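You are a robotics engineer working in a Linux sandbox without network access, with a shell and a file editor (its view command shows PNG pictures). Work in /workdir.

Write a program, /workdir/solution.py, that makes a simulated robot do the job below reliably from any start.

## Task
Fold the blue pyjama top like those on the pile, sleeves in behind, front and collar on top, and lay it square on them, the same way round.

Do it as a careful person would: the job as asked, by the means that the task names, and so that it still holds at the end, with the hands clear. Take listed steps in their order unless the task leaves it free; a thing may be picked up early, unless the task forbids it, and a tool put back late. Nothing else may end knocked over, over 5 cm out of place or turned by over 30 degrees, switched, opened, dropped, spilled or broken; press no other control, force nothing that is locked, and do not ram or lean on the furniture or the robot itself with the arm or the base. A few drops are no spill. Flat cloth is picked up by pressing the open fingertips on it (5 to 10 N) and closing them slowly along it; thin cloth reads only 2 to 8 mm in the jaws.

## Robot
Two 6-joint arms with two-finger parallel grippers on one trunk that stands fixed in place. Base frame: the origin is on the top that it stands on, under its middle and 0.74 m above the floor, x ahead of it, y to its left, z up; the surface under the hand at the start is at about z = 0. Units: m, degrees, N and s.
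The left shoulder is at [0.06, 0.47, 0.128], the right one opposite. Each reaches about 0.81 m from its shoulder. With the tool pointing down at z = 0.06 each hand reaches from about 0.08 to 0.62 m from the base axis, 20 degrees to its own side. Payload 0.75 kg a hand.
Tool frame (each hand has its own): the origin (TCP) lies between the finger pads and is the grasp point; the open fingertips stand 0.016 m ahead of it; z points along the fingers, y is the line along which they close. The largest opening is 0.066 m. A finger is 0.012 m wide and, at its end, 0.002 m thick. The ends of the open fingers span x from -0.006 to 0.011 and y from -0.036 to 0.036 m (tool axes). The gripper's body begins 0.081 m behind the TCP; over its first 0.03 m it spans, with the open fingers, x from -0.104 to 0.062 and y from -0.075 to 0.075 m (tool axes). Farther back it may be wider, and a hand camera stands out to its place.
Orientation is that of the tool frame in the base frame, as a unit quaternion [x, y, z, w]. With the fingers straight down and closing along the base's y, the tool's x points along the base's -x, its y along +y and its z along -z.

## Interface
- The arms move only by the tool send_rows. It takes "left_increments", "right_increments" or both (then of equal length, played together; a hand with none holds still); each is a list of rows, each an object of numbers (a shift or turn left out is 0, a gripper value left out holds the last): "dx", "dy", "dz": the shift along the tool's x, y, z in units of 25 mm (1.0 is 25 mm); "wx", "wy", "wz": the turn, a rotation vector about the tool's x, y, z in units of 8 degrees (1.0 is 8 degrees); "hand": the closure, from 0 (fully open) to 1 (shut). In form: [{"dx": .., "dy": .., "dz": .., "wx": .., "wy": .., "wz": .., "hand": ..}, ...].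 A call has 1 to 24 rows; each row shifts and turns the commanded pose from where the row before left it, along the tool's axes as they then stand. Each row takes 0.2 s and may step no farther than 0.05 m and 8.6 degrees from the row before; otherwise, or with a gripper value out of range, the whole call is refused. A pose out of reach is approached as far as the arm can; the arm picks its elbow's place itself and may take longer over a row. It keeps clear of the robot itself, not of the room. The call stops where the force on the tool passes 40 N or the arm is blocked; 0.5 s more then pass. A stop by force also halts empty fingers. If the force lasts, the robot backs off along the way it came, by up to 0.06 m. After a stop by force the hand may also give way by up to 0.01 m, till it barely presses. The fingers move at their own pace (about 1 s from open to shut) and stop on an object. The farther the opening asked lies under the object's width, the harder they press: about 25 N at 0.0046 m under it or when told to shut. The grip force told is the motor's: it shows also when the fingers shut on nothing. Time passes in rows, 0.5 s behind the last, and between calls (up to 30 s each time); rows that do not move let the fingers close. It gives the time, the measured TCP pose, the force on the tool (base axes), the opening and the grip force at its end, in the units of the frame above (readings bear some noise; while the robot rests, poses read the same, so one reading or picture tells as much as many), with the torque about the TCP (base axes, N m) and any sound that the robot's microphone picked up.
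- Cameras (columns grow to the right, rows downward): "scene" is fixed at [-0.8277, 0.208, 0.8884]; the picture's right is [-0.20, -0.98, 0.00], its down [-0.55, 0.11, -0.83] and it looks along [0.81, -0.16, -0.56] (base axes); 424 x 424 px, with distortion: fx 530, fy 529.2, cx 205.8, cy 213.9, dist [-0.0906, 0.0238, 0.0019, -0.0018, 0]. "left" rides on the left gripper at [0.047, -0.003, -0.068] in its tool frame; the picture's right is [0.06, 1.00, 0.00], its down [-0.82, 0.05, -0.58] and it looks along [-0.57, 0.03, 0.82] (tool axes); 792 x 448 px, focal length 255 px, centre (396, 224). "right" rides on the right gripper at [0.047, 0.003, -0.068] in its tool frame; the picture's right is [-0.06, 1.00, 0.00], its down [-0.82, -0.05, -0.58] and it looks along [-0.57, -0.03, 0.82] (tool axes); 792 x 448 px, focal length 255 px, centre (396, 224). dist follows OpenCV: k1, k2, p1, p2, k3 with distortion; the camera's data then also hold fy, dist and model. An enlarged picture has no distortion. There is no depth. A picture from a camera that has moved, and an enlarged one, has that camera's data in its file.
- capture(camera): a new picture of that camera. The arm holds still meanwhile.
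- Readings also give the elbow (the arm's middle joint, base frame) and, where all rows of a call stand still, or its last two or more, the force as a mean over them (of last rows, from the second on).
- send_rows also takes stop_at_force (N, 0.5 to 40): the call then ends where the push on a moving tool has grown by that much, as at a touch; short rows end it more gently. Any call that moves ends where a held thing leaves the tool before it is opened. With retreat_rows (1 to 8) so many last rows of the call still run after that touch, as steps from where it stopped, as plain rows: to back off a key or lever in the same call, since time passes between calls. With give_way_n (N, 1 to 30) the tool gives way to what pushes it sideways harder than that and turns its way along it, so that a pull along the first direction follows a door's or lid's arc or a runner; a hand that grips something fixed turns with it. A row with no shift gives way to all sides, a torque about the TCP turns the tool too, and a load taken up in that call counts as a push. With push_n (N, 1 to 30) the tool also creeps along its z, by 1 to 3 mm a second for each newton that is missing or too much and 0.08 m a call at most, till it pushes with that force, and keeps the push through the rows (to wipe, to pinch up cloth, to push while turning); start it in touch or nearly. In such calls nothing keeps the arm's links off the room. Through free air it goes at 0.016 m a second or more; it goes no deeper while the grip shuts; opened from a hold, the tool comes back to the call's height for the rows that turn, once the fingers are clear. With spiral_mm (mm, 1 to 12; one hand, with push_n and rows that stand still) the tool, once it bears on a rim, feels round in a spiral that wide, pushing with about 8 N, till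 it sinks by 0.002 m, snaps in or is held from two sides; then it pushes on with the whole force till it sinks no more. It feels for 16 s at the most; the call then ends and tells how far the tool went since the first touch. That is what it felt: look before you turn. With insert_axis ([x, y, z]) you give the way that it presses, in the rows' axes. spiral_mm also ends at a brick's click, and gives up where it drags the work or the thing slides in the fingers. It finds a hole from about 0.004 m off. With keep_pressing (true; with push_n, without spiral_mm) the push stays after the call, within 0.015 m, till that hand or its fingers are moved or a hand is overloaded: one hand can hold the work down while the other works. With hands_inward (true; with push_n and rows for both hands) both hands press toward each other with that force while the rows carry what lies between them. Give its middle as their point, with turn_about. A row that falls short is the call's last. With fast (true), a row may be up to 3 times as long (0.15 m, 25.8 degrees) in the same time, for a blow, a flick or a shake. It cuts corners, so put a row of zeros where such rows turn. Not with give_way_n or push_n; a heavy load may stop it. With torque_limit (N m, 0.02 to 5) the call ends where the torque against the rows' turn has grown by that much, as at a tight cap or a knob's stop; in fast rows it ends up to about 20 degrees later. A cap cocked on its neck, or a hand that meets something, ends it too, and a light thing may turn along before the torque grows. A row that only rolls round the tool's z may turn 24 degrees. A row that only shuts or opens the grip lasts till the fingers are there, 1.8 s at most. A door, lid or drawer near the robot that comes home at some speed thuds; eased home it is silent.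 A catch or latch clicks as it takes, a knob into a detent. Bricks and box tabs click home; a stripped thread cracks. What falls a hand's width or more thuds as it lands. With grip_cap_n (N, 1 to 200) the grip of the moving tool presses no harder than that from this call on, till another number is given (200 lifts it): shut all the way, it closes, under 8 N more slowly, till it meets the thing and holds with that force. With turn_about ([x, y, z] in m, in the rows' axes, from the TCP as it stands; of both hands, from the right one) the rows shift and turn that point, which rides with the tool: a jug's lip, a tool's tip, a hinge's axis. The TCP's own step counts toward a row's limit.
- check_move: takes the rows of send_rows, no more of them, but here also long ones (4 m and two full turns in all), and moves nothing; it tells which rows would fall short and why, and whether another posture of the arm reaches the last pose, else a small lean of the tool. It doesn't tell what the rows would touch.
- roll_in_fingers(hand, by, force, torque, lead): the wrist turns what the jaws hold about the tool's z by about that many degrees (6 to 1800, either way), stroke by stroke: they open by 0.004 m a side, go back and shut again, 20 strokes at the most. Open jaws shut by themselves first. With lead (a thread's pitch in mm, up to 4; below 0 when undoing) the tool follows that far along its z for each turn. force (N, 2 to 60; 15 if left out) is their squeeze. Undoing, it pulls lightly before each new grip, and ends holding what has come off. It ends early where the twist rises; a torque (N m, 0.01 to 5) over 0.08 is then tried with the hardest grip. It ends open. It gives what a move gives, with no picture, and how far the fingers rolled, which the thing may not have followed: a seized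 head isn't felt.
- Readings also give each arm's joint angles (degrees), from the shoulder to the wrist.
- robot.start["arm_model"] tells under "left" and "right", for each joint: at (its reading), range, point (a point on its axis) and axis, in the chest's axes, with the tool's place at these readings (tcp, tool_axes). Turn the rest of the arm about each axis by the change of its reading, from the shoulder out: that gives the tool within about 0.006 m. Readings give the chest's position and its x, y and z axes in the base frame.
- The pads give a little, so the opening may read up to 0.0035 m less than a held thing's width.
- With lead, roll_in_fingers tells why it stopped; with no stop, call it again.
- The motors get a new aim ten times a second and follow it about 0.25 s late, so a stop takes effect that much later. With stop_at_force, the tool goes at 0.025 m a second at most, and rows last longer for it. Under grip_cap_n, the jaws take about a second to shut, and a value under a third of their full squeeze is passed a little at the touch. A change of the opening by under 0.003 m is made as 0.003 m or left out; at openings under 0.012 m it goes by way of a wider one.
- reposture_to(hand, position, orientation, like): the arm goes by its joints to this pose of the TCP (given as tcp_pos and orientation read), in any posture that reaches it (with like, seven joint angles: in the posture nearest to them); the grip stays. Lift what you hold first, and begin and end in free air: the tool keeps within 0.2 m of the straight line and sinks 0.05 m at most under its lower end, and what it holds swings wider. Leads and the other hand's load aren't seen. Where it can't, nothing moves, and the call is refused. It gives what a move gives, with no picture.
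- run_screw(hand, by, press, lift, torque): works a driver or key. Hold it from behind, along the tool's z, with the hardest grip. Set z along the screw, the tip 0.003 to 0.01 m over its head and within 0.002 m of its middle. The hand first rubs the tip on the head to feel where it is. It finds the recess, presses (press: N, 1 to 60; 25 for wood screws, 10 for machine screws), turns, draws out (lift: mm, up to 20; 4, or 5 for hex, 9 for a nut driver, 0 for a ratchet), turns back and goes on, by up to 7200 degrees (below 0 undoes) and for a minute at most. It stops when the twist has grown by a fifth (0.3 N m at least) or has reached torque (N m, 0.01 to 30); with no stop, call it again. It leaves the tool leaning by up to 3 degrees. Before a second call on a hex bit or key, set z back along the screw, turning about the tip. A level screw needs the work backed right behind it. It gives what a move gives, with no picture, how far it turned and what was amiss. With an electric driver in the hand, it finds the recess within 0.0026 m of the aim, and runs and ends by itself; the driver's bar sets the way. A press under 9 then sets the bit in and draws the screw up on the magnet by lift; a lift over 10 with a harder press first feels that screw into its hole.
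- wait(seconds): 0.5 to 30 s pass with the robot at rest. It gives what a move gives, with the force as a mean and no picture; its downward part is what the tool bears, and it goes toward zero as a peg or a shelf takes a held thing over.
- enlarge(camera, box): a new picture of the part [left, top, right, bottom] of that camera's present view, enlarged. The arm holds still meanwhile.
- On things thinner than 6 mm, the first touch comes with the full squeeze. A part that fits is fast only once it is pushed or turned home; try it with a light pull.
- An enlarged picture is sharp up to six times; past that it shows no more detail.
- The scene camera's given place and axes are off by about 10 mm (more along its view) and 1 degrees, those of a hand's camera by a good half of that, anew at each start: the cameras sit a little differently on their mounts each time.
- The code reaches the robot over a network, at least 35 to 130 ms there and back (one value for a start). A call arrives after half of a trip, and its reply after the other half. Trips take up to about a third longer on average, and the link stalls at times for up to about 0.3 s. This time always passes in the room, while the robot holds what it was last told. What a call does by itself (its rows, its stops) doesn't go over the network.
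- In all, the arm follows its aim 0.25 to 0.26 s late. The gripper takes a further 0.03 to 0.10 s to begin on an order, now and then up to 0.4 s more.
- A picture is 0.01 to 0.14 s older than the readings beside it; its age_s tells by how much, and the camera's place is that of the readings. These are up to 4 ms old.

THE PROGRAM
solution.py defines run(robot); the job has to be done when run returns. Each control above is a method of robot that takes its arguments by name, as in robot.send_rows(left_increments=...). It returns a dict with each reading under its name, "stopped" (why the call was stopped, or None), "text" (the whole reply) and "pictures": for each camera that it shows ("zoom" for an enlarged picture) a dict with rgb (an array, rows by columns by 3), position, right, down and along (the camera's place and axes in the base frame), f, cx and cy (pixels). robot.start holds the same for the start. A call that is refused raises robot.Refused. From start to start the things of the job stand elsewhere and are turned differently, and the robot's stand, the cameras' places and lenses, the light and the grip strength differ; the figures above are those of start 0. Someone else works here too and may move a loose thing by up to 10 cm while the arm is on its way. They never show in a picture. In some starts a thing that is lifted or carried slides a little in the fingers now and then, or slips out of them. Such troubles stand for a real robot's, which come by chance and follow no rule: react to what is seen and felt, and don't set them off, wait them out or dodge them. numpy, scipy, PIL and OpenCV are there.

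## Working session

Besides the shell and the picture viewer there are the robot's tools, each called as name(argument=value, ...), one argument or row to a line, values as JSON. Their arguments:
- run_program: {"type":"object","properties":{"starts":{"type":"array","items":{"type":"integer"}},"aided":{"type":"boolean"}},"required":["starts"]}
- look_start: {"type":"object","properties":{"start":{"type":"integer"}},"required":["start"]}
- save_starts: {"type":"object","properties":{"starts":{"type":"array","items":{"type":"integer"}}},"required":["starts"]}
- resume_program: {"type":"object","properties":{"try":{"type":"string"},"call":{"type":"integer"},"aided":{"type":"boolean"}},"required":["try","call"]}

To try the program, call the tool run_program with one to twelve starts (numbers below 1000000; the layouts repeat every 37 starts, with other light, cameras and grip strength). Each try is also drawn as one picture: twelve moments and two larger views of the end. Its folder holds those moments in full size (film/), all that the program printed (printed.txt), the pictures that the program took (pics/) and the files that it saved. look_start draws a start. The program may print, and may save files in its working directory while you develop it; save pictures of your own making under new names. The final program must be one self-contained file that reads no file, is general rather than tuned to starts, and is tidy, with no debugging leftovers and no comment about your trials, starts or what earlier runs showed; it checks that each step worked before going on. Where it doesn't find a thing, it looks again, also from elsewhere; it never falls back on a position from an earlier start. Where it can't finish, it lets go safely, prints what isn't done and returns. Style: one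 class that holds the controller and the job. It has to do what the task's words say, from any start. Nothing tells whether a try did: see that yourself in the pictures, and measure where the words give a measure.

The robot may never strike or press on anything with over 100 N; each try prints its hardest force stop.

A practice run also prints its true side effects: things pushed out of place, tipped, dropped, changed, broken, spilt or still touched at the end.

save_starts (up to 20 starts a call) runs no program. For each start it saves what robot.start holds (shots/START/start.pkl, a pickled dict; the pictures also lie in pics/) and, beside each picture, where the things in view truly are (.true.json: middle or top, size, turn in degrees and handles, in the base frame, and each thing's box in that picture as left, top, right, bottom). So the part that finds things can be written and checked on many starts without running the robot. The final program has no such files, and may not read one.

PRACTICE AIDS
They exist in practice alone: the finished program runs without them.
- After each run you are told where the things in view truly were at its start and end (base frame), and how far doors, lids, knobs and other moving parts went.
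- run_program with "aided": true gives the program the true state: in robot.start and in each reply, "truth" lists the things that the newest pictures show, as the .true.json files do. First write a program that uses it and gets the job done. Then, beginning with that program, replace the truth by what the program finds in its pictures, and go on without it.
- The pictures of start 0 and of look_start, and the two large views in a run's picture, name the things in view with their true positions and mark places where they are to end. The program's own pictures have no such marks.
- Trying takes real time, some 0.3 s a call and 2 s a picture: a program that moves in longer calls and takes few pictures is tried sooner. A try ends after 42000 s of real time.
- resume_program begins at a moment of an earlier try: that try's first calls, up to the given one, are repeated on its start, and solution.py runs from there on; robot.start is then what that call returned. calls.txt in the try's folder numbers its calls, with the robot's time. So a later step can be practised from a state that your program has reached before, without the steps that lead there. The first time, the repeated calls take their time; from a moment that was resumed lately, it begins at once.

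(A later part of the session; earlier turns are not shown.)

```bash
cd /workdir && cat src/a_head.py src/b_ctrl.py
```

```text
"""Fold the blue pyjama top and lay it on the pile."""
import itertools

import cv2
import numpy as np
from scipy import ndimage
from scipy.optimize import least_squares
from scipy.spatial.transform import Rotation
from scipy.stats import theilslopes

SIDES = ("left", "right")
SIGN = {"left": 1, "right": -1}
OTHER = {"left": "right", "right": "left"}
UP = np.array([0.0, 0.0, 1.0])

# The arm: shoulder, links, joint limits, and the fingers in the tool frame.
SHOULDER = {hand: np.array([0.06, 0.47 * SIGN[hand], 0.128]) for hand in SIDES}
UPPER_ARM, FOREARM, HAND = np.array([0.06, 0.0, 0.3]), 0.3, 0.2
JOINT_MIN = np.array([-165.0, -96.0, 28.0, -115.0, 12.0, -162.0])
JOINT_MAX = np.array([165.0, 64.0, 168.0, 115.0, 117.0, 162.0])
FLANGE_TO_TOOL = np.array([[0.0, 0.0, 1.0], [0.0, 1.0, 0.0], [-1.0, 0.0, 0.0]])
FINGER_TIPS = np.array([[0.0063, -0.0347, 0.02], [0.0063, 0.0347, 0.02]])
TIP = 0.016

# The hand as balls (x, y, z in the tool frame, radius), and what stands round it (radius, height).
HAND_BALLS = np.array(
    [[x, side * y, z, radius] for side in (1, -1) for x, y, z, radius in (
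        (0.004, 0.039, -0.002, 0.008), (-0.003, 0.049, -0.046, 0.011), (-0.007, 0.07, -0.088, 0.012),
        (-0.098, 0.015, -0.113, 0.014), (0.0, 0.04, -0.105, 0.018))]
    + [[0.053, 0, -0.086, 0.009], [0, 0, -0.03, 0.01], [-0.055, 0, -0.12, 0.015], [0, 0, -0.159, 0.041],
       [0, 0, -0.203, 0.028]])
BALL_RADII = np.r_[HAND_BALLS[:, 3], np.full(6, 0.04)]
ARM_BASE, POST_FOOT = (0.117, 0.096), (0.055, 0.072)
WORK_DEPTH = 0.56

# The pile: half its side and its height. Pushed this far off its middle, it slides along these curves (1/m).
HALF, HALF_SEEN, PILE_TOP = 0.1, 0.092, 0.05
PUSH_OFFSETS, PUSH_CURVES = np.array([-0.054, -0.04, 0.0, 0.04, 0.054]), np.array([-6.5, -3.5, 0.0, 3.5, 6.5])
PUSH_LEVEL = 0.01
PUSH_STYLES = [(hand, style) for style in ((30, 0), (30, 180), (18, 0), (18, 180)) for hand in SIDES]

# The print on a folded top: x across it, y toward the collar, z above the table.
STARS = np.array([[-0.0094, -0.0209, 0.0492], [0.0398, -0.0552, 0.0513], [-0.0565, -0.0582, 0.0493],
                  [-0.0616, -0.0008, 0.0421], [0.0437, 0.0009, 0.0421]])

# The blue top: half its span when it is held out by the cuffs, and how far its collar lies beyond the big star.
HALF_SPAN, COLLAR = 0.347, 0.12

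# Where it is pinched (beyond the big star, off its middle line): beside the collar, and on the fold along its side.
NECK_PINCH, SIDE_PINCH, FOLD_MARGIN = (0.077, 0.088), (0.075, 0.11), 0.018

# What the jaws read with any cloth in them, and with all layers of the doubled top.
HELD, ALL_LAYERS = 0.0012, 0.0028
NECK_OPENINGS, NECK_FORCE, LINE_OPENINGS = (0.031, 0.034, 0.038), 4.0, (0.045, 0.052, 0.06)

# The way on which the top is laid out from its cuffs: distance from its hem, and height.
SPREAD_WAY = [(-0.02, 0.36), (0.0, 0.31), (0.11, 0.18), (0.235, 0.09)]

# The way on which it is lifted by its side: the shares of its way and of its turn to the pile, its offset and its height.
RISE = [(0, 0, 0.11, 0.08), (0.05, 0, 0.11, 0.2), (0.25, 0.25, 0.08, 0.28), (0.45, 0.5, 0.05, 0.36), (0.62, 0.8, 0.02, 0.44)]

# The way on which it is laid on the pile in pleats: across the pile, toward its collar, above its top, and how much
# higher and farther across than the collar's end the folded end is held.
HANG = [(0.0, 0.1, 0.48, 0.0, 0.0), (0.0, 0.075, 0.52, 0.0, 0.0)]
PLEATS = [[(0.02, 0.075, 0.5, 0.0, 0.0), (0.09, 0.07, 0.415, 0.0, 0.0)],
          [(-0.04, 0.035, 0.29, 0.0, -0.005), (-0.132, 0.02, 0.215, 0.01, -0.015)],
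          [(-0.1, 0.014, 0.205, 0.01, -0.012), (-0.022, 0.008, 0.175, 0.006, -0.006)],
          [(0.048, 0.004, 0.115, 0.0, 0.0), (0.083, 0.004, 0.06, 0.0, 0.0), (0.092, 0.004, 0.04, 0.0, 0.0)]]
SIDE_LEAN, FLARE = 35, 10
SWEEP, TUCK_DEPTH, TUCK_LEAN = 0.015, 0.012, 40

# The map of the table: its columns run along x and its rows along y.
CELL, MAP_CORNER, MAP_SHAPE = 0.002, np.array([-0.2, -0.7]), (700, 450)
MAP = np.stack(np.meshgrid(np.arange(MAP_SHAPE[1]), np.arange(MAP_SHAPE[0])), -1) * CELL + MAP_CORNER

# Spread of the joints' zero errors (degrees) and of the camera's seat (mm, degrees).
ERROR_SPREAD = np.array([1.5, 1.0, 1.2, 2.5, 2.5, 2.5, 4.0, 4.0, 4.0, 0.6, 0.6, 0.6])


class GiveUp(Exception):
    """A step cannot be done."""


def closure_for(opening):
    return 1 - opening / 0.066


def unit(v):
    v = np.asarray(v, float)
    return v / np.linalg.norm(v)


def angle_of(x, y):
    return np.degrees(np.arctan2(y, x))


def heading(v):
    return angle_of(v[..., 0], v[..., 1])


def direction(angle):
    return np.stack([np.cos(np.radians(angle)), np.sin(np.radians(angle))], -1)


def wrap(angle):
    return (angle + 180.0) % 360.0 - 180.0


def at(xy, z):
    """Points of the plane, given a third value."""
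    return np.stack(np.broadcast_arrays(xy[..., 0], xy[..., 1], z), -1)


def rot(axis, angle):
    """Rotation by so many degrees about axis 0, 1 or 2."""
    c, s = np.cos(np.radians(angle)), np.sin(np.radians(angle))
    i, j = (axis + 1) % 3, (axis + 2) % 3
    m = np.zeros(np.shape(angle) + (3, 3))
    m[..., axis, axis], m[..., i, i], m[..., i, j], m[..., j, i], m[..., j, j] = 1.0, c, -s, s, c
    return m


def tool(yaw, lean=0.0, roll=0.0):
    """Fingers down, leaning toward the heading yaw and closing across it, then rolled."""
    return rot(2, yaw) @ rot(1, 180.0 - lean) @ rot(2, -roll)


def touching(xy, axes, z=0.0):
    """The pose at which the fingertips stand on the level z at xy."""
    drop = -TIP * axes[..., 2, 2] + np.maximum(0.006 * axes[..., 2, 0], -0.011 * axes[..., 2, 0])
    return at(xy - TIP * axes[..., :2, 2], z + drop), axes


def forward(hand, q):
    """TCP position and tool axes for six joint angles."""
    s = -SIGN[hand]
    upper = rot(2, s * q[..., 0]) @ rot(1, q[..., 1])
    fore = upper @ rot(1, q[..., 2] - 90.0)
    flange = fore @ rot(0, s * q[..., 3]) @ rot(1, q[..., 4]) @ rot(0, s * q[..., 5])
    return SHOULDER[hand] + upper @ UPPER_ARM + FOREARM * fore[..., 0] + HAND * flange[..., 0], flange @ FLANGE_TO_TOOL


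def inverse(hand, p, axes):
    """Elbow-up joint angles for TCP poses; not a number beyond the arm's length."""
    s, upper = -SIGN[hand], np.linalg.norm(UPPER_ARM)
    wrist = p - HAND * axes[..., 2] - SHOULDER[hand]
    out, span = np.hypot(wrist[..., 0], wrist[..., 1]), np.linalg.norm(wrist, axis=-1)
    span = np.where((span > 0.06) & (span < upper + FOREARM), span, np.nan)
    rise = np.arctan2(wrist[..., 2], out) + np.arccos((upper ** 2 + span ** 2 - FOREARM ** 2) / (2 * upper * span))
    shoulder = 90.0 - np.degrees(rise + np.arctan2(UPPER_ARM[0], UPPER_ARM[2]))
    dip = -angle_of(out - upper * np.cos(rise), wrist[..., 2] - upper * np.sin(rise))
    m = np.swapaxes(rot(2, heading(wrist)) @ rot(1, dip), -1, -2) @ axes @ FLANGE_TO_TOOL.T
    return np.stack([s * heading(wrist), shoulder, dip - shoulder + 90.0, s * angle_of(-m[..., 2, 0], m[..., 1, 0]),
                     np.degrees(np.arccos(np.clip(m[..., 0, 0], -1, 1))), s * angle_of(m[..., 0, 2], m[..., 0, 1])], -1)


def arm_balls(hand, p, axes):
    """Centres of the balls that cover hand and forearm, and the upper arm's direction."""
    q = inverse(hand, p, axes)
    upper = rot(2, -SIGN[hand] * q[..., 0]) @ rot(1, q[..., 1])
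    wrist, elbow = (p - HAND * axes[..., 2])[..., None, :], (SHOULDER[hand] + upper @ UPPER_ARM)[..., None, :]
    centres = [p[..., None, :] + HAND_BALLS[:, :3] @ np.swapaxes(axes, -1, -2),
               wrist + np.linspace(0, 1, 7)[1:, None] * (elbow - wrist)]
    return np.concatenate(centres, -2), upper[..., 2]


def clearance(hand, p, axes):
    """Room between the arm and its own base, its upper arm and the post."""
    centres, upper = arm_balls(hand, p, axes)

    def from_drum(xy, radius, height):
        return np.maximum(np.linalg.norm(centres[..., :2] - xy, axis=-1) - radius, centres[..., 2] - height)

    offset = centres - SHOULDER[hand]
    along = np.clip((offset * upper[..., None, :]).sum(-1), 0.0, 0.3)[..., None] * upper[..., None, :]
    own = np.minimum(from_drum(SHOULDER[hand][:2], *ARM_BASE), np.linalg.norm(offset - along, axis=-1) - 0.057)
    own[..., len(HAND_BALLS):] = np.inf
    pole = np.hypot(centres[..., 0] - 0.033 + 0.34 * centres[..., 2], centres[..., 1]) - 0.023
    return (np.minimum(np.minimum(own, pole), from_drum(0.0, *POST_FOOT)) - BALL_RADII).min(-1)


def separation(left, right):
    """Room between the two arms in these poses."""
    a, b = arm_balls("left", *left)[0], arm_balls("right", *right)[0]
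    gaps = np.linalg.norm(a[..., :, None, :] - b[..., None, :, :], axis=-1) - BALL_RADII[:, None] - BALL_RADII
    return gaps.min((-1, -2))


def reaches(hand, p, axes, room=0.012):
    """Whether the arm takes these poses with its joints off their limits and with room to spare."""
    q = inverse(hand, p, axes)
    front = (arm_balls(hand, p, axes)[0][..., 0] + BALL_RADII).max(-1)
    return ((q > JOINT_MIN) & (q < JOINT_MAX)).all(-1) & (clearance(hand, p, axes) > room) & (front < WORK_DEPTH)


def pushed(pile, side, curve, length):
    """A pile's pose (x, y, yaw) after a push along an arc, and the pose of the fingertips behind it."""
    turn = np.degrees(curve * length)
    start = pile[..., 2] + 90.0 * side
    centre = pile[..., :2] + (length * np.sinc(turn / 360))[..., None] * direction(start + turn / 2)
    aside = np.interp(curve, PUSH_CURVES, PUSH_OFFSETS)[..., None]
    tips = centre - HALF * direction(start + turn) + aside * direction(start + turn - 90)
    return at(centre, pile[..., 2] + turn), at(tips, start + turn)


def pushing_pose(tips, style, z=PUSH_LEVEL):
    return touching(tips[..., :2], tool(tips[..., 2], *style), z)


def pose_miss(pile, goal):
    """How far piles are from a pose, with 4 degrees counted as a centimetre."""
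    return np.hypot(np.linalg.norm(pile[..., :2] - goal[:2], axis=-1), wrap(pile[..., 2] - goal[2]) / 400)


def project(view, points):
    """Pixels and depths of points of the base frame."""
    v = (np.asarray(points) - view["origin"]) @ view["axes"]
    return view["centre"] + view["f"] * v[..., :2] / np.maximum(v[..., 2:], 1e-3), v[..., 2]


def on_plane(view, pixels, z=0.0):
    """Where the rays of pixels meet the level z."""
    xy = (np.asarray(pixels, float) - view["centre"]) / view["f"]
    rays = np.concatenate([xy, np.ones_like(xy[..., :1])], -1) @ view["axes"].T
    return view["origin"] + rays * (z - view["origin"][2]) / np.minimum(rays[..., 2:], -1e-3)


def fit_rigid(model, seen):
    """Turn (degrees) and shift that lay model points on seen points, in the plane."""
    a, b = model - model.mean(0), seen - seen.mean(0)
    angle = angle_of((a * b).sum(), (a[:, 0] * b[:, 1] - a[:, 1] * b[:, 0]).sum())
    return angle, seen.mean(0) - rot(2, angle)[:2, :2] @ model.mean(0)


def largest_blob(mask):
    labels, count = ndimage.label(mask, np.ones((3, 3)))
    return labels == 1 + np.argmax(np.bincount(labels.ravel())[1:]) if count else mask


def disc(radius):
    return cv2.getStructuringElement(cv2.MORPH_ELLIPSE, (2 * radius + 1, 2 * radius + 1))


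def opened(mask, radius):
    return cv2.morphologyEx(mask.astype(np.uint8), cv2.MORPH_OPEN, disc(radius)) > 0


def closed(mask, radius):
    return cv2.morphologyEx(mask.astype(np.uint8), cv2.MORPH_CLOSE, disc(radius)) > 0


def grown(mask, radius):
    return cv2.dilate(mask.astype(np.uint8), disc(radius)) > 0


def colours(view):
    """The picture's channels, smoothed and scaled so that the table is white."""
    rgb = cv2.GaussianBlur(view["rgb"].astype(np.float32), (0, 0), 0.9) / view["white"]
    return rgb[..., 0], rgb[..., 1], rgb[..., 2]


def solid(mask):
    """A mask of cloth on the map with its specks dropped and its print filled in."""
    return ndimage.binary_fill_holes(closed(opened(mask, 1), 9))


def pink_mask(channels):
    """The pink cloth, told by its want of green, which is the same in warm and in cold light."""
    r, g, b = (np.log(channel + 0.02) for channel in channels)
    want = (r + b) / 2 - g
    return opened((want > 0.085) & (want < 0.38) & (r > b - 0.03) & (channels[0] > 0.12), 1)


def blue_mask(rgb):
    """The blue cloth in a picture whose colours are scaled so that the table is white."""
    r, g, b = np.moveaxis(cv2.GaussianBlur(rgb, (0, 0), 0.7), -1, 0)
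    return (b - r > 0.055 + 0.14 * b) & (g - r > 0.33 * (b - r)) & (b > g)


def green_mask(rgb):
    r, g, b = np.moveaxis(cv2.GaussianBlur(rgb, (0, 0), 0.7), -1, 0)
    return opened((g > 1.15 * r + 0.01) & (g > 1.08 * b + 0.01), 1)


def print_blobs(view, cloth):
    """Middles and areas of the light patches that the cloth's mask encloses."""
    red = colours(view)[0] + colours(view)[1]
    labels, count = ndimage.label(ndimage.binary_fill_holes(cloth) & ~cloth)
    blobs = []
    for index in range(1, count + 1):
        hole = labels == index
        if hole.sum() < 6:
            continue
        near = grown(hole, 2)
        ground, light = np.median(red[grown(hole, 4) & ~near]), np.percentile(red[hole], 90)
        if light > 1.15 * ground and np.percentile(red[near], 3) > 0.6 * ground:
            weight = np.clip(((red - ground) / (light - ground) - 0.2) / 0.6, 0, 1) * near
            blobs.append((*ndimage.center_of_mass(weight)[::-1], weight.sum()))
    return np.array(sorted(blobs, key=lambda blob: -blob[2])[:8]).reshape(-1, 3)


def match_stars(view, cloth, z):
    """Which stars of the print show at which pixels, or None."""
    blobs = print_blobs(view, cloth)
    if len(blobs) < 4:
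        return None
    seen, model, best = on_plane(view, blobs[:, :2], z)[:, :2], STARS[:, :2], None
    for big, other, star in itertools.product(range(2), range(len(seen)), range(1, 5)):
        if other == big:
            continue
        got = complex(*(seen[other] - seen[big])) / complex(*(model[star] - model[0]))
        if not 0.7 < abs(got) < 1.4:
            continue
        laid = (model - model[0]) @ np.array([[got.real, got.imag], [-got.imag, got.real]]) + seen[big]
        gaps = np.linalg.norm(laid[:, None] - seen[None], axis=2)
        cost = np.minimum(gaps.min(1), 0.018).sum() + 0.02 * big
        stars = np.flatnonzero(gaps.min(1) < 0.018)
        if len(stars) >= 4 and (best is None or cost < best[0]):
            best = (cost, stars, blobs[gaps.argmin(1)[stars], :2])
    return best and best[1:]


def finger_tips(brightest):
    """Pixels of the open fingers' upper corners, from each pixel's greatest brightness so far."""
    labels, _ = ndimage.label(opened(brightest[:300] < 0.55, 1))
    tips = []
    for side, column in ((1, 190), (-1, 600)):
        rows, cols = np.nonzero(labels == np.bincount(labels[200:260, column], minlength=2)[1:].argmax() + 1)
        if not len(rows):
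            return None
        corner = np.argmax(side * cols - 1.5 * rows)
        tips.append([cols[corner], rows[corner]])
    tips = np.array(tips, float)
    return tips if (np.abs(tips - [[303, 175], [489, 175]]) < 45).all() else None


< truncated lines 337-638 >
        return all(self.gap(hand) > HELD for hand in SIDES)

    def pinch(self, poses, openings, nudges, force=6.0, least=HELD):
        """Press on the poses and gather cloth. Tells whether both hands hold enough.

        A hand that does not tries again from the next opening, with its spot moved by its nudge.
        """
        hands = list(poses)
        self.travel({hand: self.nearest(hand, p + 0.1 * UP, axes) for hand, (p, axes) in poses.items()},
                    closure_for(openings[0]))
        for attempt, opening in enumerate(openings):
            start = closure_for(opening)
            if attempt:
                self.hold_still(hands, [start])
            spots = {hand: poses[hand][0] + at(attempt * nudges[hand], 0.0) for hand in hands}
            self.move({hand: self.nearest(hand, spots[hand] + 0.022 * UP, poses[hand][1]) for hand in hands}, step=0.03)
            lag = {hand: (spots[hand] - self.pose(hand)[0]).clip(-0.008, 0.008) for hand in hands}
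            self.move({hand: self.nearest(hand, spots[hand] + at(lag[hand], 0.002), poses[hand][1]) for hand in hands})
            self.press(hands, np.r_[np.full(4, start), np.linspace(start, 1, 2 + int(opening / 0.018))[1:]], force)
            if any(self.gap(hand) > 0.012 for hand in hands):
                self.hold_still(hands, [1.0, 1.0])
            hands = [hand for hand in hands if self.gap(hand) < least]
            if not hands:
                break
        return not hands

    def release(self, opening, rise=0.09):
        self.hold_still(SIDES, np.full(2, closure_for(opening)))
        self.move(self.lifted(SIDES, rise))

    # ----------------------------------------------------------------- cameras

    @staticmethod
    def camera_axes(picture):
        return Rotation.from_matrix(np.c_[picture["right"], picture["down"], picture["along"]]).as_matrix()

    def camera(self, hand, q, errors):
        """True place and axes of a hand's camera for joint readings q."""
        p, axes = forward(hand, q + errors[:6])
        place, turn = self.seat[hand]
        return p + axes @ (place + errors[6:9] / 1000), axes @ turn @ Rotation.from_rotvec(errors[9:], True).as_matrix()

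    def look(self, hand, box=None):
        """A picture of a hand's camera, whole or a box enlarged, with the camera's true pose."""
        if box is None:
            picture = self.robot.capture(camera=hand)["pictures"][hand]
        else:
            picture = self.robot.enlarge(camera=hand, box=box)["pictures"]["zoom"]
        axes = self.camera_axes(picture) @ self.seat[hand][1].T
        q = self.true_joints(hand, (picture["position"] - axes @ self.seat[hand][0], axes)) - self.errors[hand][:6]
        view = dict(hand=hand, q=q, rgb=picture["rgb"], f=picture["f"],
                    centre=np.array([picture["cx"], picture["cy"]]) - 0.5)
        view["origin"], view["axes"] = self.camera(hand, q, self.errors[hand])
        view["white"] = self.table_colour(view)
        return view

    def settle_at(self, poses):
        self.travel(poses, 0.0)
        self.state = self.robot.wait(seconds=0.5)

    def table_colour(self, view):
        """The bare table's colour in a picture; its last known colour if too little of it shows."""
        rows, cols = np.mgrid[2:view["rgb"].shape[0]:4, 2:view["rgb"].shape[1]:4]
        spots = on_plane(view, np.stack([cols, rows], -1))
        rgb = view["rgb"][rows, cols].astype(np.float32) + 1
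        known = self.white[view["hand"]]
        tint = rgb / (1.0 if known is None else known / known.max())
        grey = tint.max(-1) < (1.35 if known is None else 1.15) * tint.min(-1)
        grey &= (np.abs(spots[..., 0] - 0.18) < 0.18) & (np.abs(spots[..., 1]) < 0.6)
        grey &= rgb.mean(-1) > 0.5 * np.percentile(rgb.mean(-1), 90)
        if grey.sum() > 500:
            self.white[view["hand"]] = np.median(rgb[grey], axis=0)
        elif known is None:
            return np.percentile(rgb, 85, axis=(0, 1)).astype(np.float32)
        return self.white[view["hand"]]

    @staticmethod
    def box_around(pixels, margin):
        """The smallest box of the picture's shape that holds the pixels."""
        low, high = np.min(pixels, 0) - margin, np.max(pixels, 0) + margin
        size = np.array([792, 448]) * np.clip(((high - low) / [792, 448]).max(), 0.2, 1.0)
        corner = np.clip((low + high - size) / 2, 0, [792, 448] - size)
        return [int(round(v)) for v in (*corner, *(corner + size))]

    def poses_that_show(self, hand, place, radius):
        """Joint angles, drawn at random, at which the camera sees a disc on the table clear of the fingers."""
        random = np.random.default_rng(0)
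        p = random.uniform([0.12, -0.16, 0.16], [0.44, 0.62, 0.44], (30000, 3)) * [1, SIGN[hand], 1]
        axes = tool(heading(p - SHOULDER[hand]) + random.uniform(-60, 60, len(p)), random.uniform(-35, 45, len(p)),
                    random.uniform(-120, 120, len(p)))
        rim = place + at(radius * direction(np.arange(0, 360, 90)), 0.0)
        eye = p + axes @ self.seat[hand][0]
        seen = (rim - eye[:, None]) @ axes @ self.seat[hand][1]
        u, v = np.moveaxis(seen[..., :2] / np.maximum(seen[..., 2:], 1e-3), -1, 0)
        shows = ((np.abs(u) < 1.2) & (v > -0.82) & ((v < -0.25) | (np.abs(u) < 0.4 + 0.3 * v)) & (v < 0.6)).all(-1)
        shows &= (eye - place)[:, 2] > 0.5 * np.linalg.norm(eye - place, axis=1)
        p, axes = p[shows], axes[shows]
        q = inverse(hand, p, axes)
        easy = (q[:, 4] > 20) & (np.abs(q[:, 3]) < 60) & (np.abs(q[:, 5]) < 130) & ((p - HAND * axes[..., 2])[:, 0] > 0.15)
        return q[easy & reaches(hand, p, axes, 0.04)]

    # ------------------------------------------------------------- calibration

    def sight_pile(self, hand):
        """Picture the pile. Gives its rough place and, if they show, its stars' pixels."""
        view = self.look(hand)
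        self.brightest[hand] = np.maximum(self.brightest[hand], sum(colours(view)) / 3)
        pink = largest_blob(closed(pink_mask(colours(view)), 2))
        if pink.sum() < 250:
            return None, None
        pixels = np.argwhere(pink)[:, ::-1]
        place = on_plane(view, pixels, 0.045).mean(0)
        view = self.look(hand, self.box_around(pixels, 8))
        match = match_stars(view, largest_blob(pink_mask(colours(view))), 0.048)
        if match is None:
            return place, None
        return place, dict(view, rgb=None, stars=match[0], pixels=match[1])

    def find_pile(self):
        """Search the table with both cameras for the pile."""
        for x, y, yaw in ((0.30, 0.34, -10), (0.20, 0.25, -20), (0.40, 0.45, 0), (0.32, 0.15, -60)):
            self.travel({hand: (np.array([x, y * SIGN[hand], 0.33]), tool(yaw * SIGN[hand], -2)) for hand in SIDES}, 0)
            places = [self.sight_pile(hand)[0] for hand in SIDES]
            places = [place for place in places if place is not None]
            if places:
                return max(places, key=lambda place: abs(place[1]))
        raise GiveUp("no pile is in sight")

    @staticmethod
    def star_points(pile):
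        return STARS @ rot(2, pile[2]).T + [pile[0], pile[1], 0.0]

    def star_rays(self, hand, q, errors, points):
        origin, axes = self.camera(hand, q, errors)
        v = (points - origin) @ axes
        return v[:, :2] / v[:, 2:]

    def telling_poses(self, hand, place, count, batch):
        """Poses, out of a batch of those that show the pile, that together tell most about the arm's errors."""
        points = self.star_points([place[0], place[1], 0.0])
        offers = []
        for q in self.poses_that_show(hand, place, 0.1)[batch::3][:100]:
            base = self.star_rays(hand, q, np.zeros(12), points)
            slope = [self.star_rays(hand, q, 0.01 * e * ERROR_SPREAD, points) - base for e in np.eye(12)]
            slope += [self.star_rays(hand, q, np.zeros(12), points + 0.001 * e) - base for e in np.eye(3)[:2]]
            slope = np.array(slope).reshape(14, -1) / 0.01 / 0.003
            offers.append((q, slope @ slope.T))
        chosen, knowledge = [], np.eye(14)
        while offers and len(chosen) < count:
            q, gain = offers.pop(int(np.argmax([np.linalg.slogdet(knowledge + gain)[1] for _, gain in offers])))
            chosen.append(q)
            knowledge = knowledge + gain
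        ordered = [inverse(hand, *self.aim(hand))]
        while chosen:
            ordered.append(chosen.pop(int(np.argmin([np.abs(q - ordered[-1]).max() for q in chosen]))))
        return [forward(hand, q) for q in ordered[1:]]

    def fit_errors(self):
        """Fit both arms' errors and the pile's poses to all sights. Gives the latest sights' misses in degrees."""
        tips = {hand: finger_tips(self.brightest[hand]) for hand in SIDES}
        x = np.zeros(24)
        for first, *_ in self.sights:
            yaw, shift = fit_rigid(STARS[first["stars"], :2], on_plane(first, first["pixels"], 0.048)[:, :2])
            x = np.r_[x, shift, yaw]

        def misses(x):
            errors = dict(zip(SIDES, x[:24].reshape(2, 12)))
            return [self.star_rays(s["hand"], s["q"], errors[s["hand"]], self.star_points(pile)[s["stars"]])
                    - (s["pixels"] - s["centre"]) / s["f"]
                    for pile, sights in zip(x[24:].reshape(-1, 3), self.sights) for s in sights]

        def residuals(x):
            parts = [miss.ravel() / 0.003 for miss in misses(x)] + [x[:24] / np.tile(ERROR_SPREAD, 2)]
            for hand, errors in zip(SIDES, x[:24].reshape(2, 12)):
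                if tips[hand] is not None:
                    place, turn = self.seat[hand]
                    v = (FINGER_TIPS - place - errors[6:9] / 1000) @ turn
                    v = v @ Rotation.from_rotvec(errors[9:], True).as_matrix()
                    seen = (tips[hand] - [395.5, 223.5]) / 255.3
                    parts.append((v[:, :2] / v[:, 2:] - seen).ravel() / 0.006)
            return np.concatenate(parts)

        for loss in ("linear", "soft_l1"):
            x = least_squares(residuals, x, loss=loss, f_scale=2.0, x_scale="jac", max_nfev=30).x
        self.errors = dict(zip(SIDES, x[:24].reshape(2, 12)))
        self.pile_home, self.pile = x[24:27], x[-3:]
        return np.array([np.degrees(np.abs(miss).mean()) for miss in misses(x)[-len(self.sights[-1]):]])

    def gather_sights(self, place, sights):
        """Look at the print on the pile from many poses of each arm."""
        for hand in sorted(SIDES, key=lambda hand: -SIGN[hand] * place[1]):
            self.travel({OTHER[hand]: self.aside(OTHER[hand]), hand: self.home(hand)})
            for batch, count in enumerate((7, 3, 3)):
                for pose in self.telling_poses(hand, place, count, batch):
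                    self.settle_at({hand: pose})
                    sights += filter(None, self.sight_pile(hand)[1:])
                if sights:
                    self.fit_errors()
                    place = at(self.pile, 0.045)
                if sum(sight["hand"] == hand for sight in sights) >= 6:
                    break

    def calibrate(self):
        """Learn where hands, cameras and the pile truly are, from the pile where it now stands."""
        before = self.errors
        for attempt in range(3):
            place = at(self.pile, 0.045) if self.sights and not attempt else self.find_pile()
            sights = []
            self.sights.append(sights)
            self.gather_sights(place, sights)
            if sights:
                good = [sight for sight, miss in zip(sights, self.fit_errors()) if miss < 0.3]
                if len(good) >= len(sights) - 2 and all(sum(s["hand"] == hand for s in good) >= 3 for hand in SIDES):
                    sights[:] = good
                    self.fit_errors()
                    return
            self.sights.pop()
            self.errors = before
        raise GiveUp("the cameras cannot be calibrated on the pile")

    # ------------------------------------------------------ the table from above

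    def from_above(self, view, z):
        """A picture laid onto the map of the table: its colours, and where it shows anything."""
        pixels, depth = project(view, at(MAP, z))
        pixels = pixels.astype(np.float32)
        rgb = cv2.remap(view["rgb"].astype(np.float32) / view["white"], pixels, None, cv2.INTER_LINEAR)
        free = (~grown(self.brightest[view["hand"]] < 0.55, 4)).astype(np.uint8)
        shown = cv2.remap(free, pixels, None, cv2.INTER_NEAREST) > 0
        return rgb, shown & (depth > 0.05) & (pixels > 1).all(-1) & (pixels < [790, 446]).all(-1)

    def overlook(self, hand, spot):
        """A pose whose camera sees a band along x through the spot, clear of the fingers."""
        tilt, height, back = np.meshgrid(np.arange(-4, 56, 4), np.arange(0.32, 0.53, 0.03), [0.0, 0.04, 0.08, 0.12])
        axes = tool(-90 * SIGN[hand], tilt)
        ray = axes @ rot(1, -8) @ UP
        p = at(spot + back[..., None] * unit([0.28, 0.25 * SIGN[hand]] - spot), 0.0)
        p = p + ray * (height / ray[..., 2])[..., None] - axes @ self.seat[hand][0]
        return self.cheapest(hand, p, axes, np.abs(tilt) - 120 * height + 500 * back)

    def survey(self, centre):
        """The table from above around a spot, each cell from its steepest view. Notes where the blue top lies."""
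        steepest, mosaic = np.zeros(MAP_SHAPE), np.zeros(MAP_SHAPE + (3,), np.float32)
        bare = np.zeros(MAP_SHAPE, bool)
        for inner in SIDES:
            offsets = {hand: SIGN[hand] * (0.08 if hand == inner else 0.31) for hand in SIDES}
            self.settle_at({hand: self.overlook(hand, centre + np.array([0.0, offsets[hand]])) for hand in SIDES})
            for hand in SIDES:
                view = self.look(hand)
                rgb, shown = self.from_above(view, 0.004)
                steep = shown * view["origin"][2] / np.linalg.norm(MAP - view["origin"][:2], axis=2).clip(0.05)
                steep[grown(opened((rgb.max(2) < 0.3) & ~blue_mask(rgb), 4), 3)] *= 0.01
                mosaic[steep > steepest] = rgb[steep > steepest]
                steepest = np.maximum(steepest, steep)
                bare |= (steep > 1.2) & (rgb.min(2) > 0.4) & ~grown(solid(blue_mask(rgb) | ~shown), 2)
        self.cloth = largest_blob(opened(solid(blue_mask(mosaic)) & ~bare, 2))
        return mosaic

    def overhead(self, hand, place, height):
        """A pose whose camera looks down on a place from straight above, or nearly, between the open fingers."""
        yaw, tilt, far = np.meshgrid(np.arange(0, 360, 15.0), np.arange(0, 40, 3.0), height + np.array([0, -0.03, -0.06]))
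        toward = rot(2, heading(place - SHOULDER[hand]))
        axes = toward @ rot(1, -tilt) @ toward.T @ tool(yaw, 16)
        p = place - far[..., None] * (axes @ rot(1, -16) @ UP) - axes @ self.seat[hand][0]
        q = inverse(hand, p, axes)
        return self.cheapest(hand, p, axes, tilt - 150 * far + 0.04 * (np.abs(q[..., 3]) + np.abs(q[..., 5])))
```

```bash
cd /workdir && sed -n 335,411p src/a_head.py; sed -n 1,232p src/b_ctrl.py
```

```text
def to_cell(xy):
    """Column and row in the map of the table."""
    return (np.asarray(xy)[..., :2] - MAP_CORNER) / CELL


def on_map(image, xy):
    """The values of a map at spots of the table."""
    column, row = np.moveaxis(np.rint(to_cell(xy)).astype(int), -1, 0)
    return image[row.clip(0, MAP_SHAPE[0] - 1), column.clip(0, MAP_SHAPE[1] - 1)]


def far_edge(mosaic):
    """The x at which the table ends, or as far as the hands may go."""
    logs = np.log(cv2.GaussianBlur(mosaic, (0, 0), 1.0) + 0.02)
    logs[ndimage.minimum_filter(mosaic.min(2), 5) < 0.25] = np.nan
    features = np.dstack([logs[..., 0] - logs[..., 2], 0.4 * logs[..., 1]])[np.abs(MAP[:, 0, 1]) < 0.4]
    step = np.linalg.norm(features[:, 6:] - features[:, :-6], axis=2)
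    share = ndimage.maximum_filter1d(step > 0.045, 9, axis=1).sum(0) / np.isfinite(step).sum(0).clip(150)
    edges = MAP[0, 3:-3, 0][(share > 0.7) & (MAP[0, 3:-3, 0] > 0.3)]
    return min(edges[0] + 0.008, WORK_DEPTH) if len(edges) else WORK_DEPTH


def fit_square(inside, shown, expected):
    """The pose (x, y, yaw) of a square of the pile's size that best covers a mask of the map."""
    evidence = np.where(shown, np.where(inside, 1, -1), 0).astype(np.float32)
    near = np.linalg.norm(MAP - expected[:2], axis=2) < 0.16
    offsets = np.stack(np.meshgrid(*[np.arange(-80, 81)] * 2), -1) * CELL
    offers = []
    for yaw in expected[2] + np.arange(-44, 45, 2):
        beyond = np.abs(offsets @ rot(2, yaw)[:2, :2]).max(-1) - HALF_SEEN
        score = near * cv2.filter2D(evidence, -1, np.clip(0.5 - beyond / 0.03, 0, 1).astype(np.float32))
        offers.append((score.max() * (CELL / HALF_SEEN / 2) ** 2, *MAP[np.unravel_index(score.argmax(), MAP_SHAPE)], yaw))
    return np.array(max(offers)[1:]) if max(offers)[0] > 0.45 else None


def farthest_spots(mask):
    """Two spots just inside the ends of a mask's longest chord, the left one first."""
    cells = MAP[mask]
    rim = cv2.convexHull(cells.astype(np.float32))[:, 0]
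    spans = np.linalg.norm(rim[:, None] - rim, axis=2)
    ends = rim[list(np.unravel_index(spans.argmax(), spans.shape))]
    return [cells[np.linalg.norm(cells - end, axis=1) < 0.026].mean(0) for end in ends[np.argsort(-ends[:, 1])]]


def extent(cells, axis, where):
    """From where to where along an axis cells lie, on the line at which the other coordinate has a value."""
    on_line = cells[np.abs(cells[:, 1 - axis] - where) < 0.003, axis]
    return (on_line.min(), on_line.max()) if len(on_line) else (0.0, 0.0)


def measure_top(cloth, mosaic, toward):
    """The measures of the top if it lies flat and doubled over, its print up and its collar about toward; else None.

    Its origin is the middle of the fold; from there its axes run to the hem and across.
    """
    star = largest_blob(opened(cloth & ~blue_mask(mosaic) & (mosaic[..., 0] > 0.45), 1))
    if star.sum() * CELL ** 2 < 0.0004:
        return None
    star, across = MAP[star].mean(0), np.linspace(-0.11, 0.11, 23)
    axes = rot(2, heading(toward))[:2, :2]
    edges = np.array([extent((MAP[cloth] - star) @ axes, 0, v) for v in across])
    slopes, offsets = np.transpose([theilslopes(edge, across)[:2] for edge in edges.T])
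    waves = np.percentile(np.abs(edges - offsets - across[:, None] * slopes), 80, axis=0)
    axes = axes @ rot(2, -np.degrees(np.arctan(slopes[0])))[:2, :2]
    top = dict(origin=star + offsets[0] * axes[:, 0], axes=axes, length=offsets[1] - offsets[0], star=-offsets[0])
    flat = waves.max() < 0.012 and abs(slopes[1] - slopes[0]) < 0.2
    return top if flat and 0.18 < top["length"] < 0.27 and 0.04 < top["star"] < 0.11 else None


def side_profile(cells, side):
    """Along one side of the top on the pile: the places, how far out it reaches at each, and where its edge lies."""
    cells = cells @ rot(2, 90 * side)[:2, :2]
    places = np.linspace(-0.1, 0.1, 51)
    reach = np.array([extent(cells, 0, place)[1] for place in places])
    return places, reach, np.percentile(reach[np.abs(places) < 0.075], 40)


class Folder:
    """The arms' controller and the folding job."""

    def __init__(self, robot):
        self.robot = robot
        self.state = robot.start
        self.errors = {hand: np.zeros(12) for hand in SIDES}
        self.command = {hand: self.read_pose(hand) for hand in SIDES}
        self.seat = {}
        for hand in SIDES:
            p, axes = self.command[hand]
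            picture = robot.start["pictures"][hand]
            self.seat[hand] = (axes.T @ (picture["position"] - p), axes.T @ self.camera_axes(picture))
        self.white = {hand: None for hand in SIDES}
        self.brightest = {hand: np.zeros((448, 792), np.float32) for hand in SIDES}
        self.pile = None  # x, y and yaw of the pile as last seen
        self.pile_home = None  # where the pile belongs
        self.sights = []  # for each place at which the pile has stood, the sights of its print
        self.side = 1  # the sign of y on the pile's side of the table
        self.edge = WORK_DEPTH  # x of the table's far edge
        self.cloth = np.zeros(MAP_SHAPE, bool)  # the cells that the blue top covered at the last look
        self.push_table = None  # see push_styles

    # ------------------------------------------------------------------- poses

    def read_pose(self, hand):
        return (np.array(self.state[hand + "_tcp_pos"], float),
                Rotation.from_quat(self.state[hand + "_orientation"]).as_matrix())

    def true_joints(self, hand, pose):
        q = inverse(hand, *pose)
        if np.isnan(q).any():
            q = np.array(self.state[hand + "_joint angles"])[[0, 1, 3, 4, 5, 6]]
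        return q + self.errors[hand][:6]

    def pose(self, hand):
        """Where the hand truly is."""
        return forward(hand, self.true_joints(hand, self.read_pose(hand)))

    def aim(self, hand):
        """Where the hand is told to be, in true terms."""
        return forward(hand, self.true_joints(hand, self.command[hand]))

    def gap(self, hand):
        return self.state[hand + "_finger_gap"]

    @staticmethod
    def cheapest(hand, p, axes, cost):
        """Of many poses, the one of least cost that the arm reaches."""
        p, axes = np.broadcast_to(p, axes.shape[:-1]).reshape(-1, 3), axes.reshape(-1, 3, 3)
        cost = np.where(reaches(hand, p, axes), np.ravel(cost), np.inf)
        if not np.isfinite(cost).any():
            raise GiveUp(f"the {hand} hand cannot reach {p[0].round(2)}")
        return p[cost.argmin()], axes[cost.argmin()]

    def nearest(self, hand, p, axes):
        """The pose, leant over as little as the arm demands."""
        tilt, swing = np.meshgrid(np.arange(0, 112, 2.0), np.arange(-180, 180, 30.0))
        toward = rot(2, heading(p - SHOULDER[hand]) + swing)
        turned = toward @ rot(1, -tilt) @ np.swapaxes(toward, -1, -2) @ axes
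        return self.cheapest(hand, p, turned, tilt * (1 + 0.3 * np.abs(np.sin(np.radians(swing)))))

    def facing(self, hand, p, lean=0.0):
        """A pose in the arm's own plane that leans outward by about lean."""
        return self.nearest(hand, np.asarray(p, float), tool(heading(p - SHOULDER[hand]), lean))

    def home(self, hand):
        return self.facing(hand, [0.30, 0.36 * SIGN[hand], 0.32])

    def aside(self, hand):
        return self.facing(hand, [0.33, 0.52 * SIGN[hand], 0.36], 20)

    def lifted(self, hands, height):
        return {hand: self.nearest(hand, self.aim(hand)[0] + height * UP, self.aim(hand)[1]) for hand in hands}

    @staticmethod
    def fingertip_offers(hand, place, along, lean, play):
        """Poses and costs for fingertips at a place that lean along a heading and close across it, give or take play."""
        yaw, tilt, roll = (a.ravel() for a in np.meshgrid(np.arange(-play, play + 1, 10.0), np.arange(-40, 41, 5.0), [0, 180]))
        p, axes = touching(place[:2], tool(along + yaw, tilt, roll), place[2])
        cost = np.abs(tilt - lean) + 0.5 * np.abs(yaw) + 0.15 * np.abs(inverse(hand, p, axes)[..., 5])
        return p, axes, np.where(reaches(hand, p + 0.07 * UP, axes), 20 * cost, np.inf)

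    @staticmethod
    def pair(offers):
        """Of each hand's offers (positions, axes, costs), the cheapest two that are in reach and clear of each other."""
        poses, costs = {}, {}
        for hand, (p, axes, cost) in offers.items():
            lowest = (arm_balls(hand, p, axes)[0][..., 2] - BALL_RADII).min(-1)
            cost = cost + 8 * (45 - inverse(hand, p, axes)[:, 2]).clip(0) ** 2
            order = np.argsort(cost)
            order = order[(reaches(hand, p, axes) & (lowest > np.minimum(p[:, 2] - 0.03, 0.12)))[order]]
            order = np.r_[order[:30], order[30:430:8]]
            poses[hand], costs[hand] = (p[order], axes[order]), cost[order]
        room = separation([part[:, None] for part in poses["left"]], poses["right"])
        total = np.where(room > 0.022, costs["left"][:, None] + costs["right"], np.inf)
        if not np.isfinite(total).any():
            raise GiveUp("the hands cannot reach there together")
        chosen = np.unravel_index(total.argmin(), total.shape)
        return {hand: (poses[hand][0][index], poses[hand][1][index]) for hand, index in zip(SIDES, chosen)}

    def carrying(self, holds, before):
        """Poses that hold cloth at points, like those before. Each hand is to lean along a heading by a given angle.

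        Leaning otherwise twists the cloth in its plane, so a hand short of reach rather cants to the side.
        """
        lean, cant, yaw = (a.ravel() for a in np.meshgrid(np.arange(-40, 106, 5.0), np.arange(-100, 101, 5.0), [-14, 0, 14]))
        offers = {}
        for hand, (point, along, wanted, weight) in holds.items():
            axes = rot(2, along + yaw) @ rot(0, cant) @ tool(0, lean)
            turn = np.degrees(Rotation.from_matrix(before[hand][1].T @ axes).magnitude())
            cost = weight * (lean - wanted) ** 2 + 0.5 * cant ** 2 + 4 * yaw ** 2 + 0.4 * turn ** 2
            offers[hand] = (point - 0.008 * axes[..., 2], axes, cost)
        return self.pair(offers)

    # ------------------------------------------------------------------ motion

    def play(self, paths, grip=None, **options):
        """Send each hand through its true poses, one a row. Tells whether it got there."""
        rows = {hand: [forward(hand, inverse(hand, *pose) - self.errors[hand][:6]) for pose in path]
                for hand, path in paths.items()}
        if any(np.isnan(p).any() for hand in rows for p, _ in rows[hand]):
            raise GiveUp("a hand's way leaves its reach")
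        count = len(next(iter(rows.values())))
        closure = [None] * count if grip is None else np.broadcast_to(grip, count)
        for first in range(0, count, 24):
            increments = {hand + "_increments": [self.row(hand, pose, shut) for pose, shut in
                                                 zip(rows[hand][first:first + 24], closure[first:])] for hand in rows}
            self.state = self.robot.send_rows(**increments, **options)
            if not self.follow(paths):
                return False
        return True

    def row(self, hand, pose, closure):
        p, axes = self.command[hand]
        shift = axes.T @ (pose[0] - p) / 0.025
        turn = Rotation.from_matrix(axes.T @ pose[1]).as_rotvec(degrees=True) / 8
        self.command[hand] = pose
        row = dict(zip(("dx", "dy", "dz", "wx", "wy", "wz"), map(float, (*shift, *turn))))
        return row if closure is None else dict(row, hand=float(closure))

    def follow(self, hands):
        """Take over the measured pose as the command where the robot has done so."""
        astray = any(np.linalg.norm(self.read_pose(hand)[0] - self.command[hand][0]) > 0.045 for hand in hands)
        if self.state["stopped"] or astray or "measured one" in self.state["text"]:
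            for hand in hands:
                self.command[hand] = self.read_pose(hand)
            return False
        return True

    @staticmethod
    def swinging(hand, start, end):
        """A curve (from 0..1 to poses) on which the joints turn evenly."""
        qa, qb = inverse(hand, *start), inverse(hand, *end)
        return lambda t: forward(hand, qa + t[:, None] * (qb - qa))

    def straight(self, hand, start, end):
        """A curve on which the TCP keeps to a line."""
        spin = Rotation.from_matrix(start[1].T @ end[1]).as_rotvec()

        def curve(t):
            axes = start[1] @ Rotation.from_rotvec(t[:, None] * spin).as_matrix()
            if np.linalg.norm(spin) > np.radians(75):
                axes = self.swinging(hand, start, end)(t)[1]
            return start[0] + t[:, None] * (end[0] - start[0]), axes
        return curve

    def route(self, goals, shape, step, turn):
        """Rows through successive goals ({hand: pose}), none longer than step and turn."""
        now = {hand: self.aim(hand) for hand in SIDES if any(hand in goal for goal in goals)}
        paths = {hand: [] for hand in now}
        fine = np.linspace(0, 1, 25)
        for goal in goals:
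            curves = {hand: shape(hand, now[hand], goal.get(hand, now[hand])) for hand in now}
            effort = np.full(len(fine) - 1, 1e-9)
            for p, axes in (curve(fine) for curve in curves.values()):
                angle = np.degrees(Rotation.from_matrix(np.swapaxes(axes[:-1], 1, 2) @ axes[1:]).magnitude())
                effort = np.max([effort, np.linalg.norm(np.diff(p, axis=0), axis=1) / step, angle / turn], axis=0)
            total = np.r_[0, np.cumsum(effort)]
            times = np.interp(np.linspace(0, total[-1], int(np.ceil(total[-1])) + 1)[1:], total, fine)
            for hand in now:
                paths[hand] += zip(*curves[hand](times))
                now[hand] = paths[hand][-1]
        return paths

    def move(self, *goals, step=0.04, grip=None):
        return self.play(self.route(goals, self.straight, step, 7.5), grip)

    def is_free(self, paths):
        """Whether ways keep off the robot, off each other and above the things on the table."""
        poses = {hand: [np.array(part) for part in zip(self.aim(hand), *paths.get(hand, []))] for hand in SIDES}
        rooms = [separation(poses["left"], poses["right"]) - 0.03]
        for hand in paths:
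            centres = arm_balls(hand, *poses[hand])[0]
            rooms += [clearance(hand, *poses[hand]) - 0.012, (centres[..., 2] - BALL_RADII).min(-1) - 0.125,
                      WORK_DEPTH - (centres[..., 0] + BALL_RADII).max(-1)]
        return all(room.min() > min(0, room[0], room[-1]) - 0.008 for room in rooms) and rooms[0][-1] > -0.02

    def travel(self, goal, grip=None):
        """Go quickly through free air: at once, one hand after the other, or by way of home."""
        for _ in range(3):
            singles = [{hand: pose} for hand, pose in goal.items()]
            homes = {hand: self.home(hand) for hand in SIDES}
            for stages, shape in itertools.product(([goal], singles, singles[::-1], [homes, goal]),
                                                   (self.swinging, self.straight)):
                paths = self.route(stages, shape, 0.08, 17.0)
                if self.is_free(paths):
                    break
            else:
                paths = self.route([homes, goal], self.swinging, 0.08, 17.0)
            if self.play({hand: path + path[-1:] for hand, path in paths.items()}, grip, fast=True):
                return
        raise GiveUp("the arms are blocked")

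    def hold_still(self, hands, closure, **options):
        return self.play({hand: [self.aim(hand)] * len(closure) for hand in hands}, closure, **options)

    def press(self, hands, closure, force):
        """Push the fingertips down while the jaws take the given closures."""
        before = {hand: self.command[hand] for hand in hands}
        if self.hold_still(hands, closure, push_n=force):
            for hand, (p, axes) in before.items():
                self.command[hand] = (p + axes[:, 2] * ((self.read_pose(hand)[0] - p) @ axes[:, 2] + 0.008), axes)

    def holding(self):
        return all(self.gap(hand) > HELD for hand in SIDES)

    def pinch(self, poses, openings, nudges, force=6.0, least=HELD):
        """Press on the poses and gather cloth. Tells whether both hands hold enough.
```

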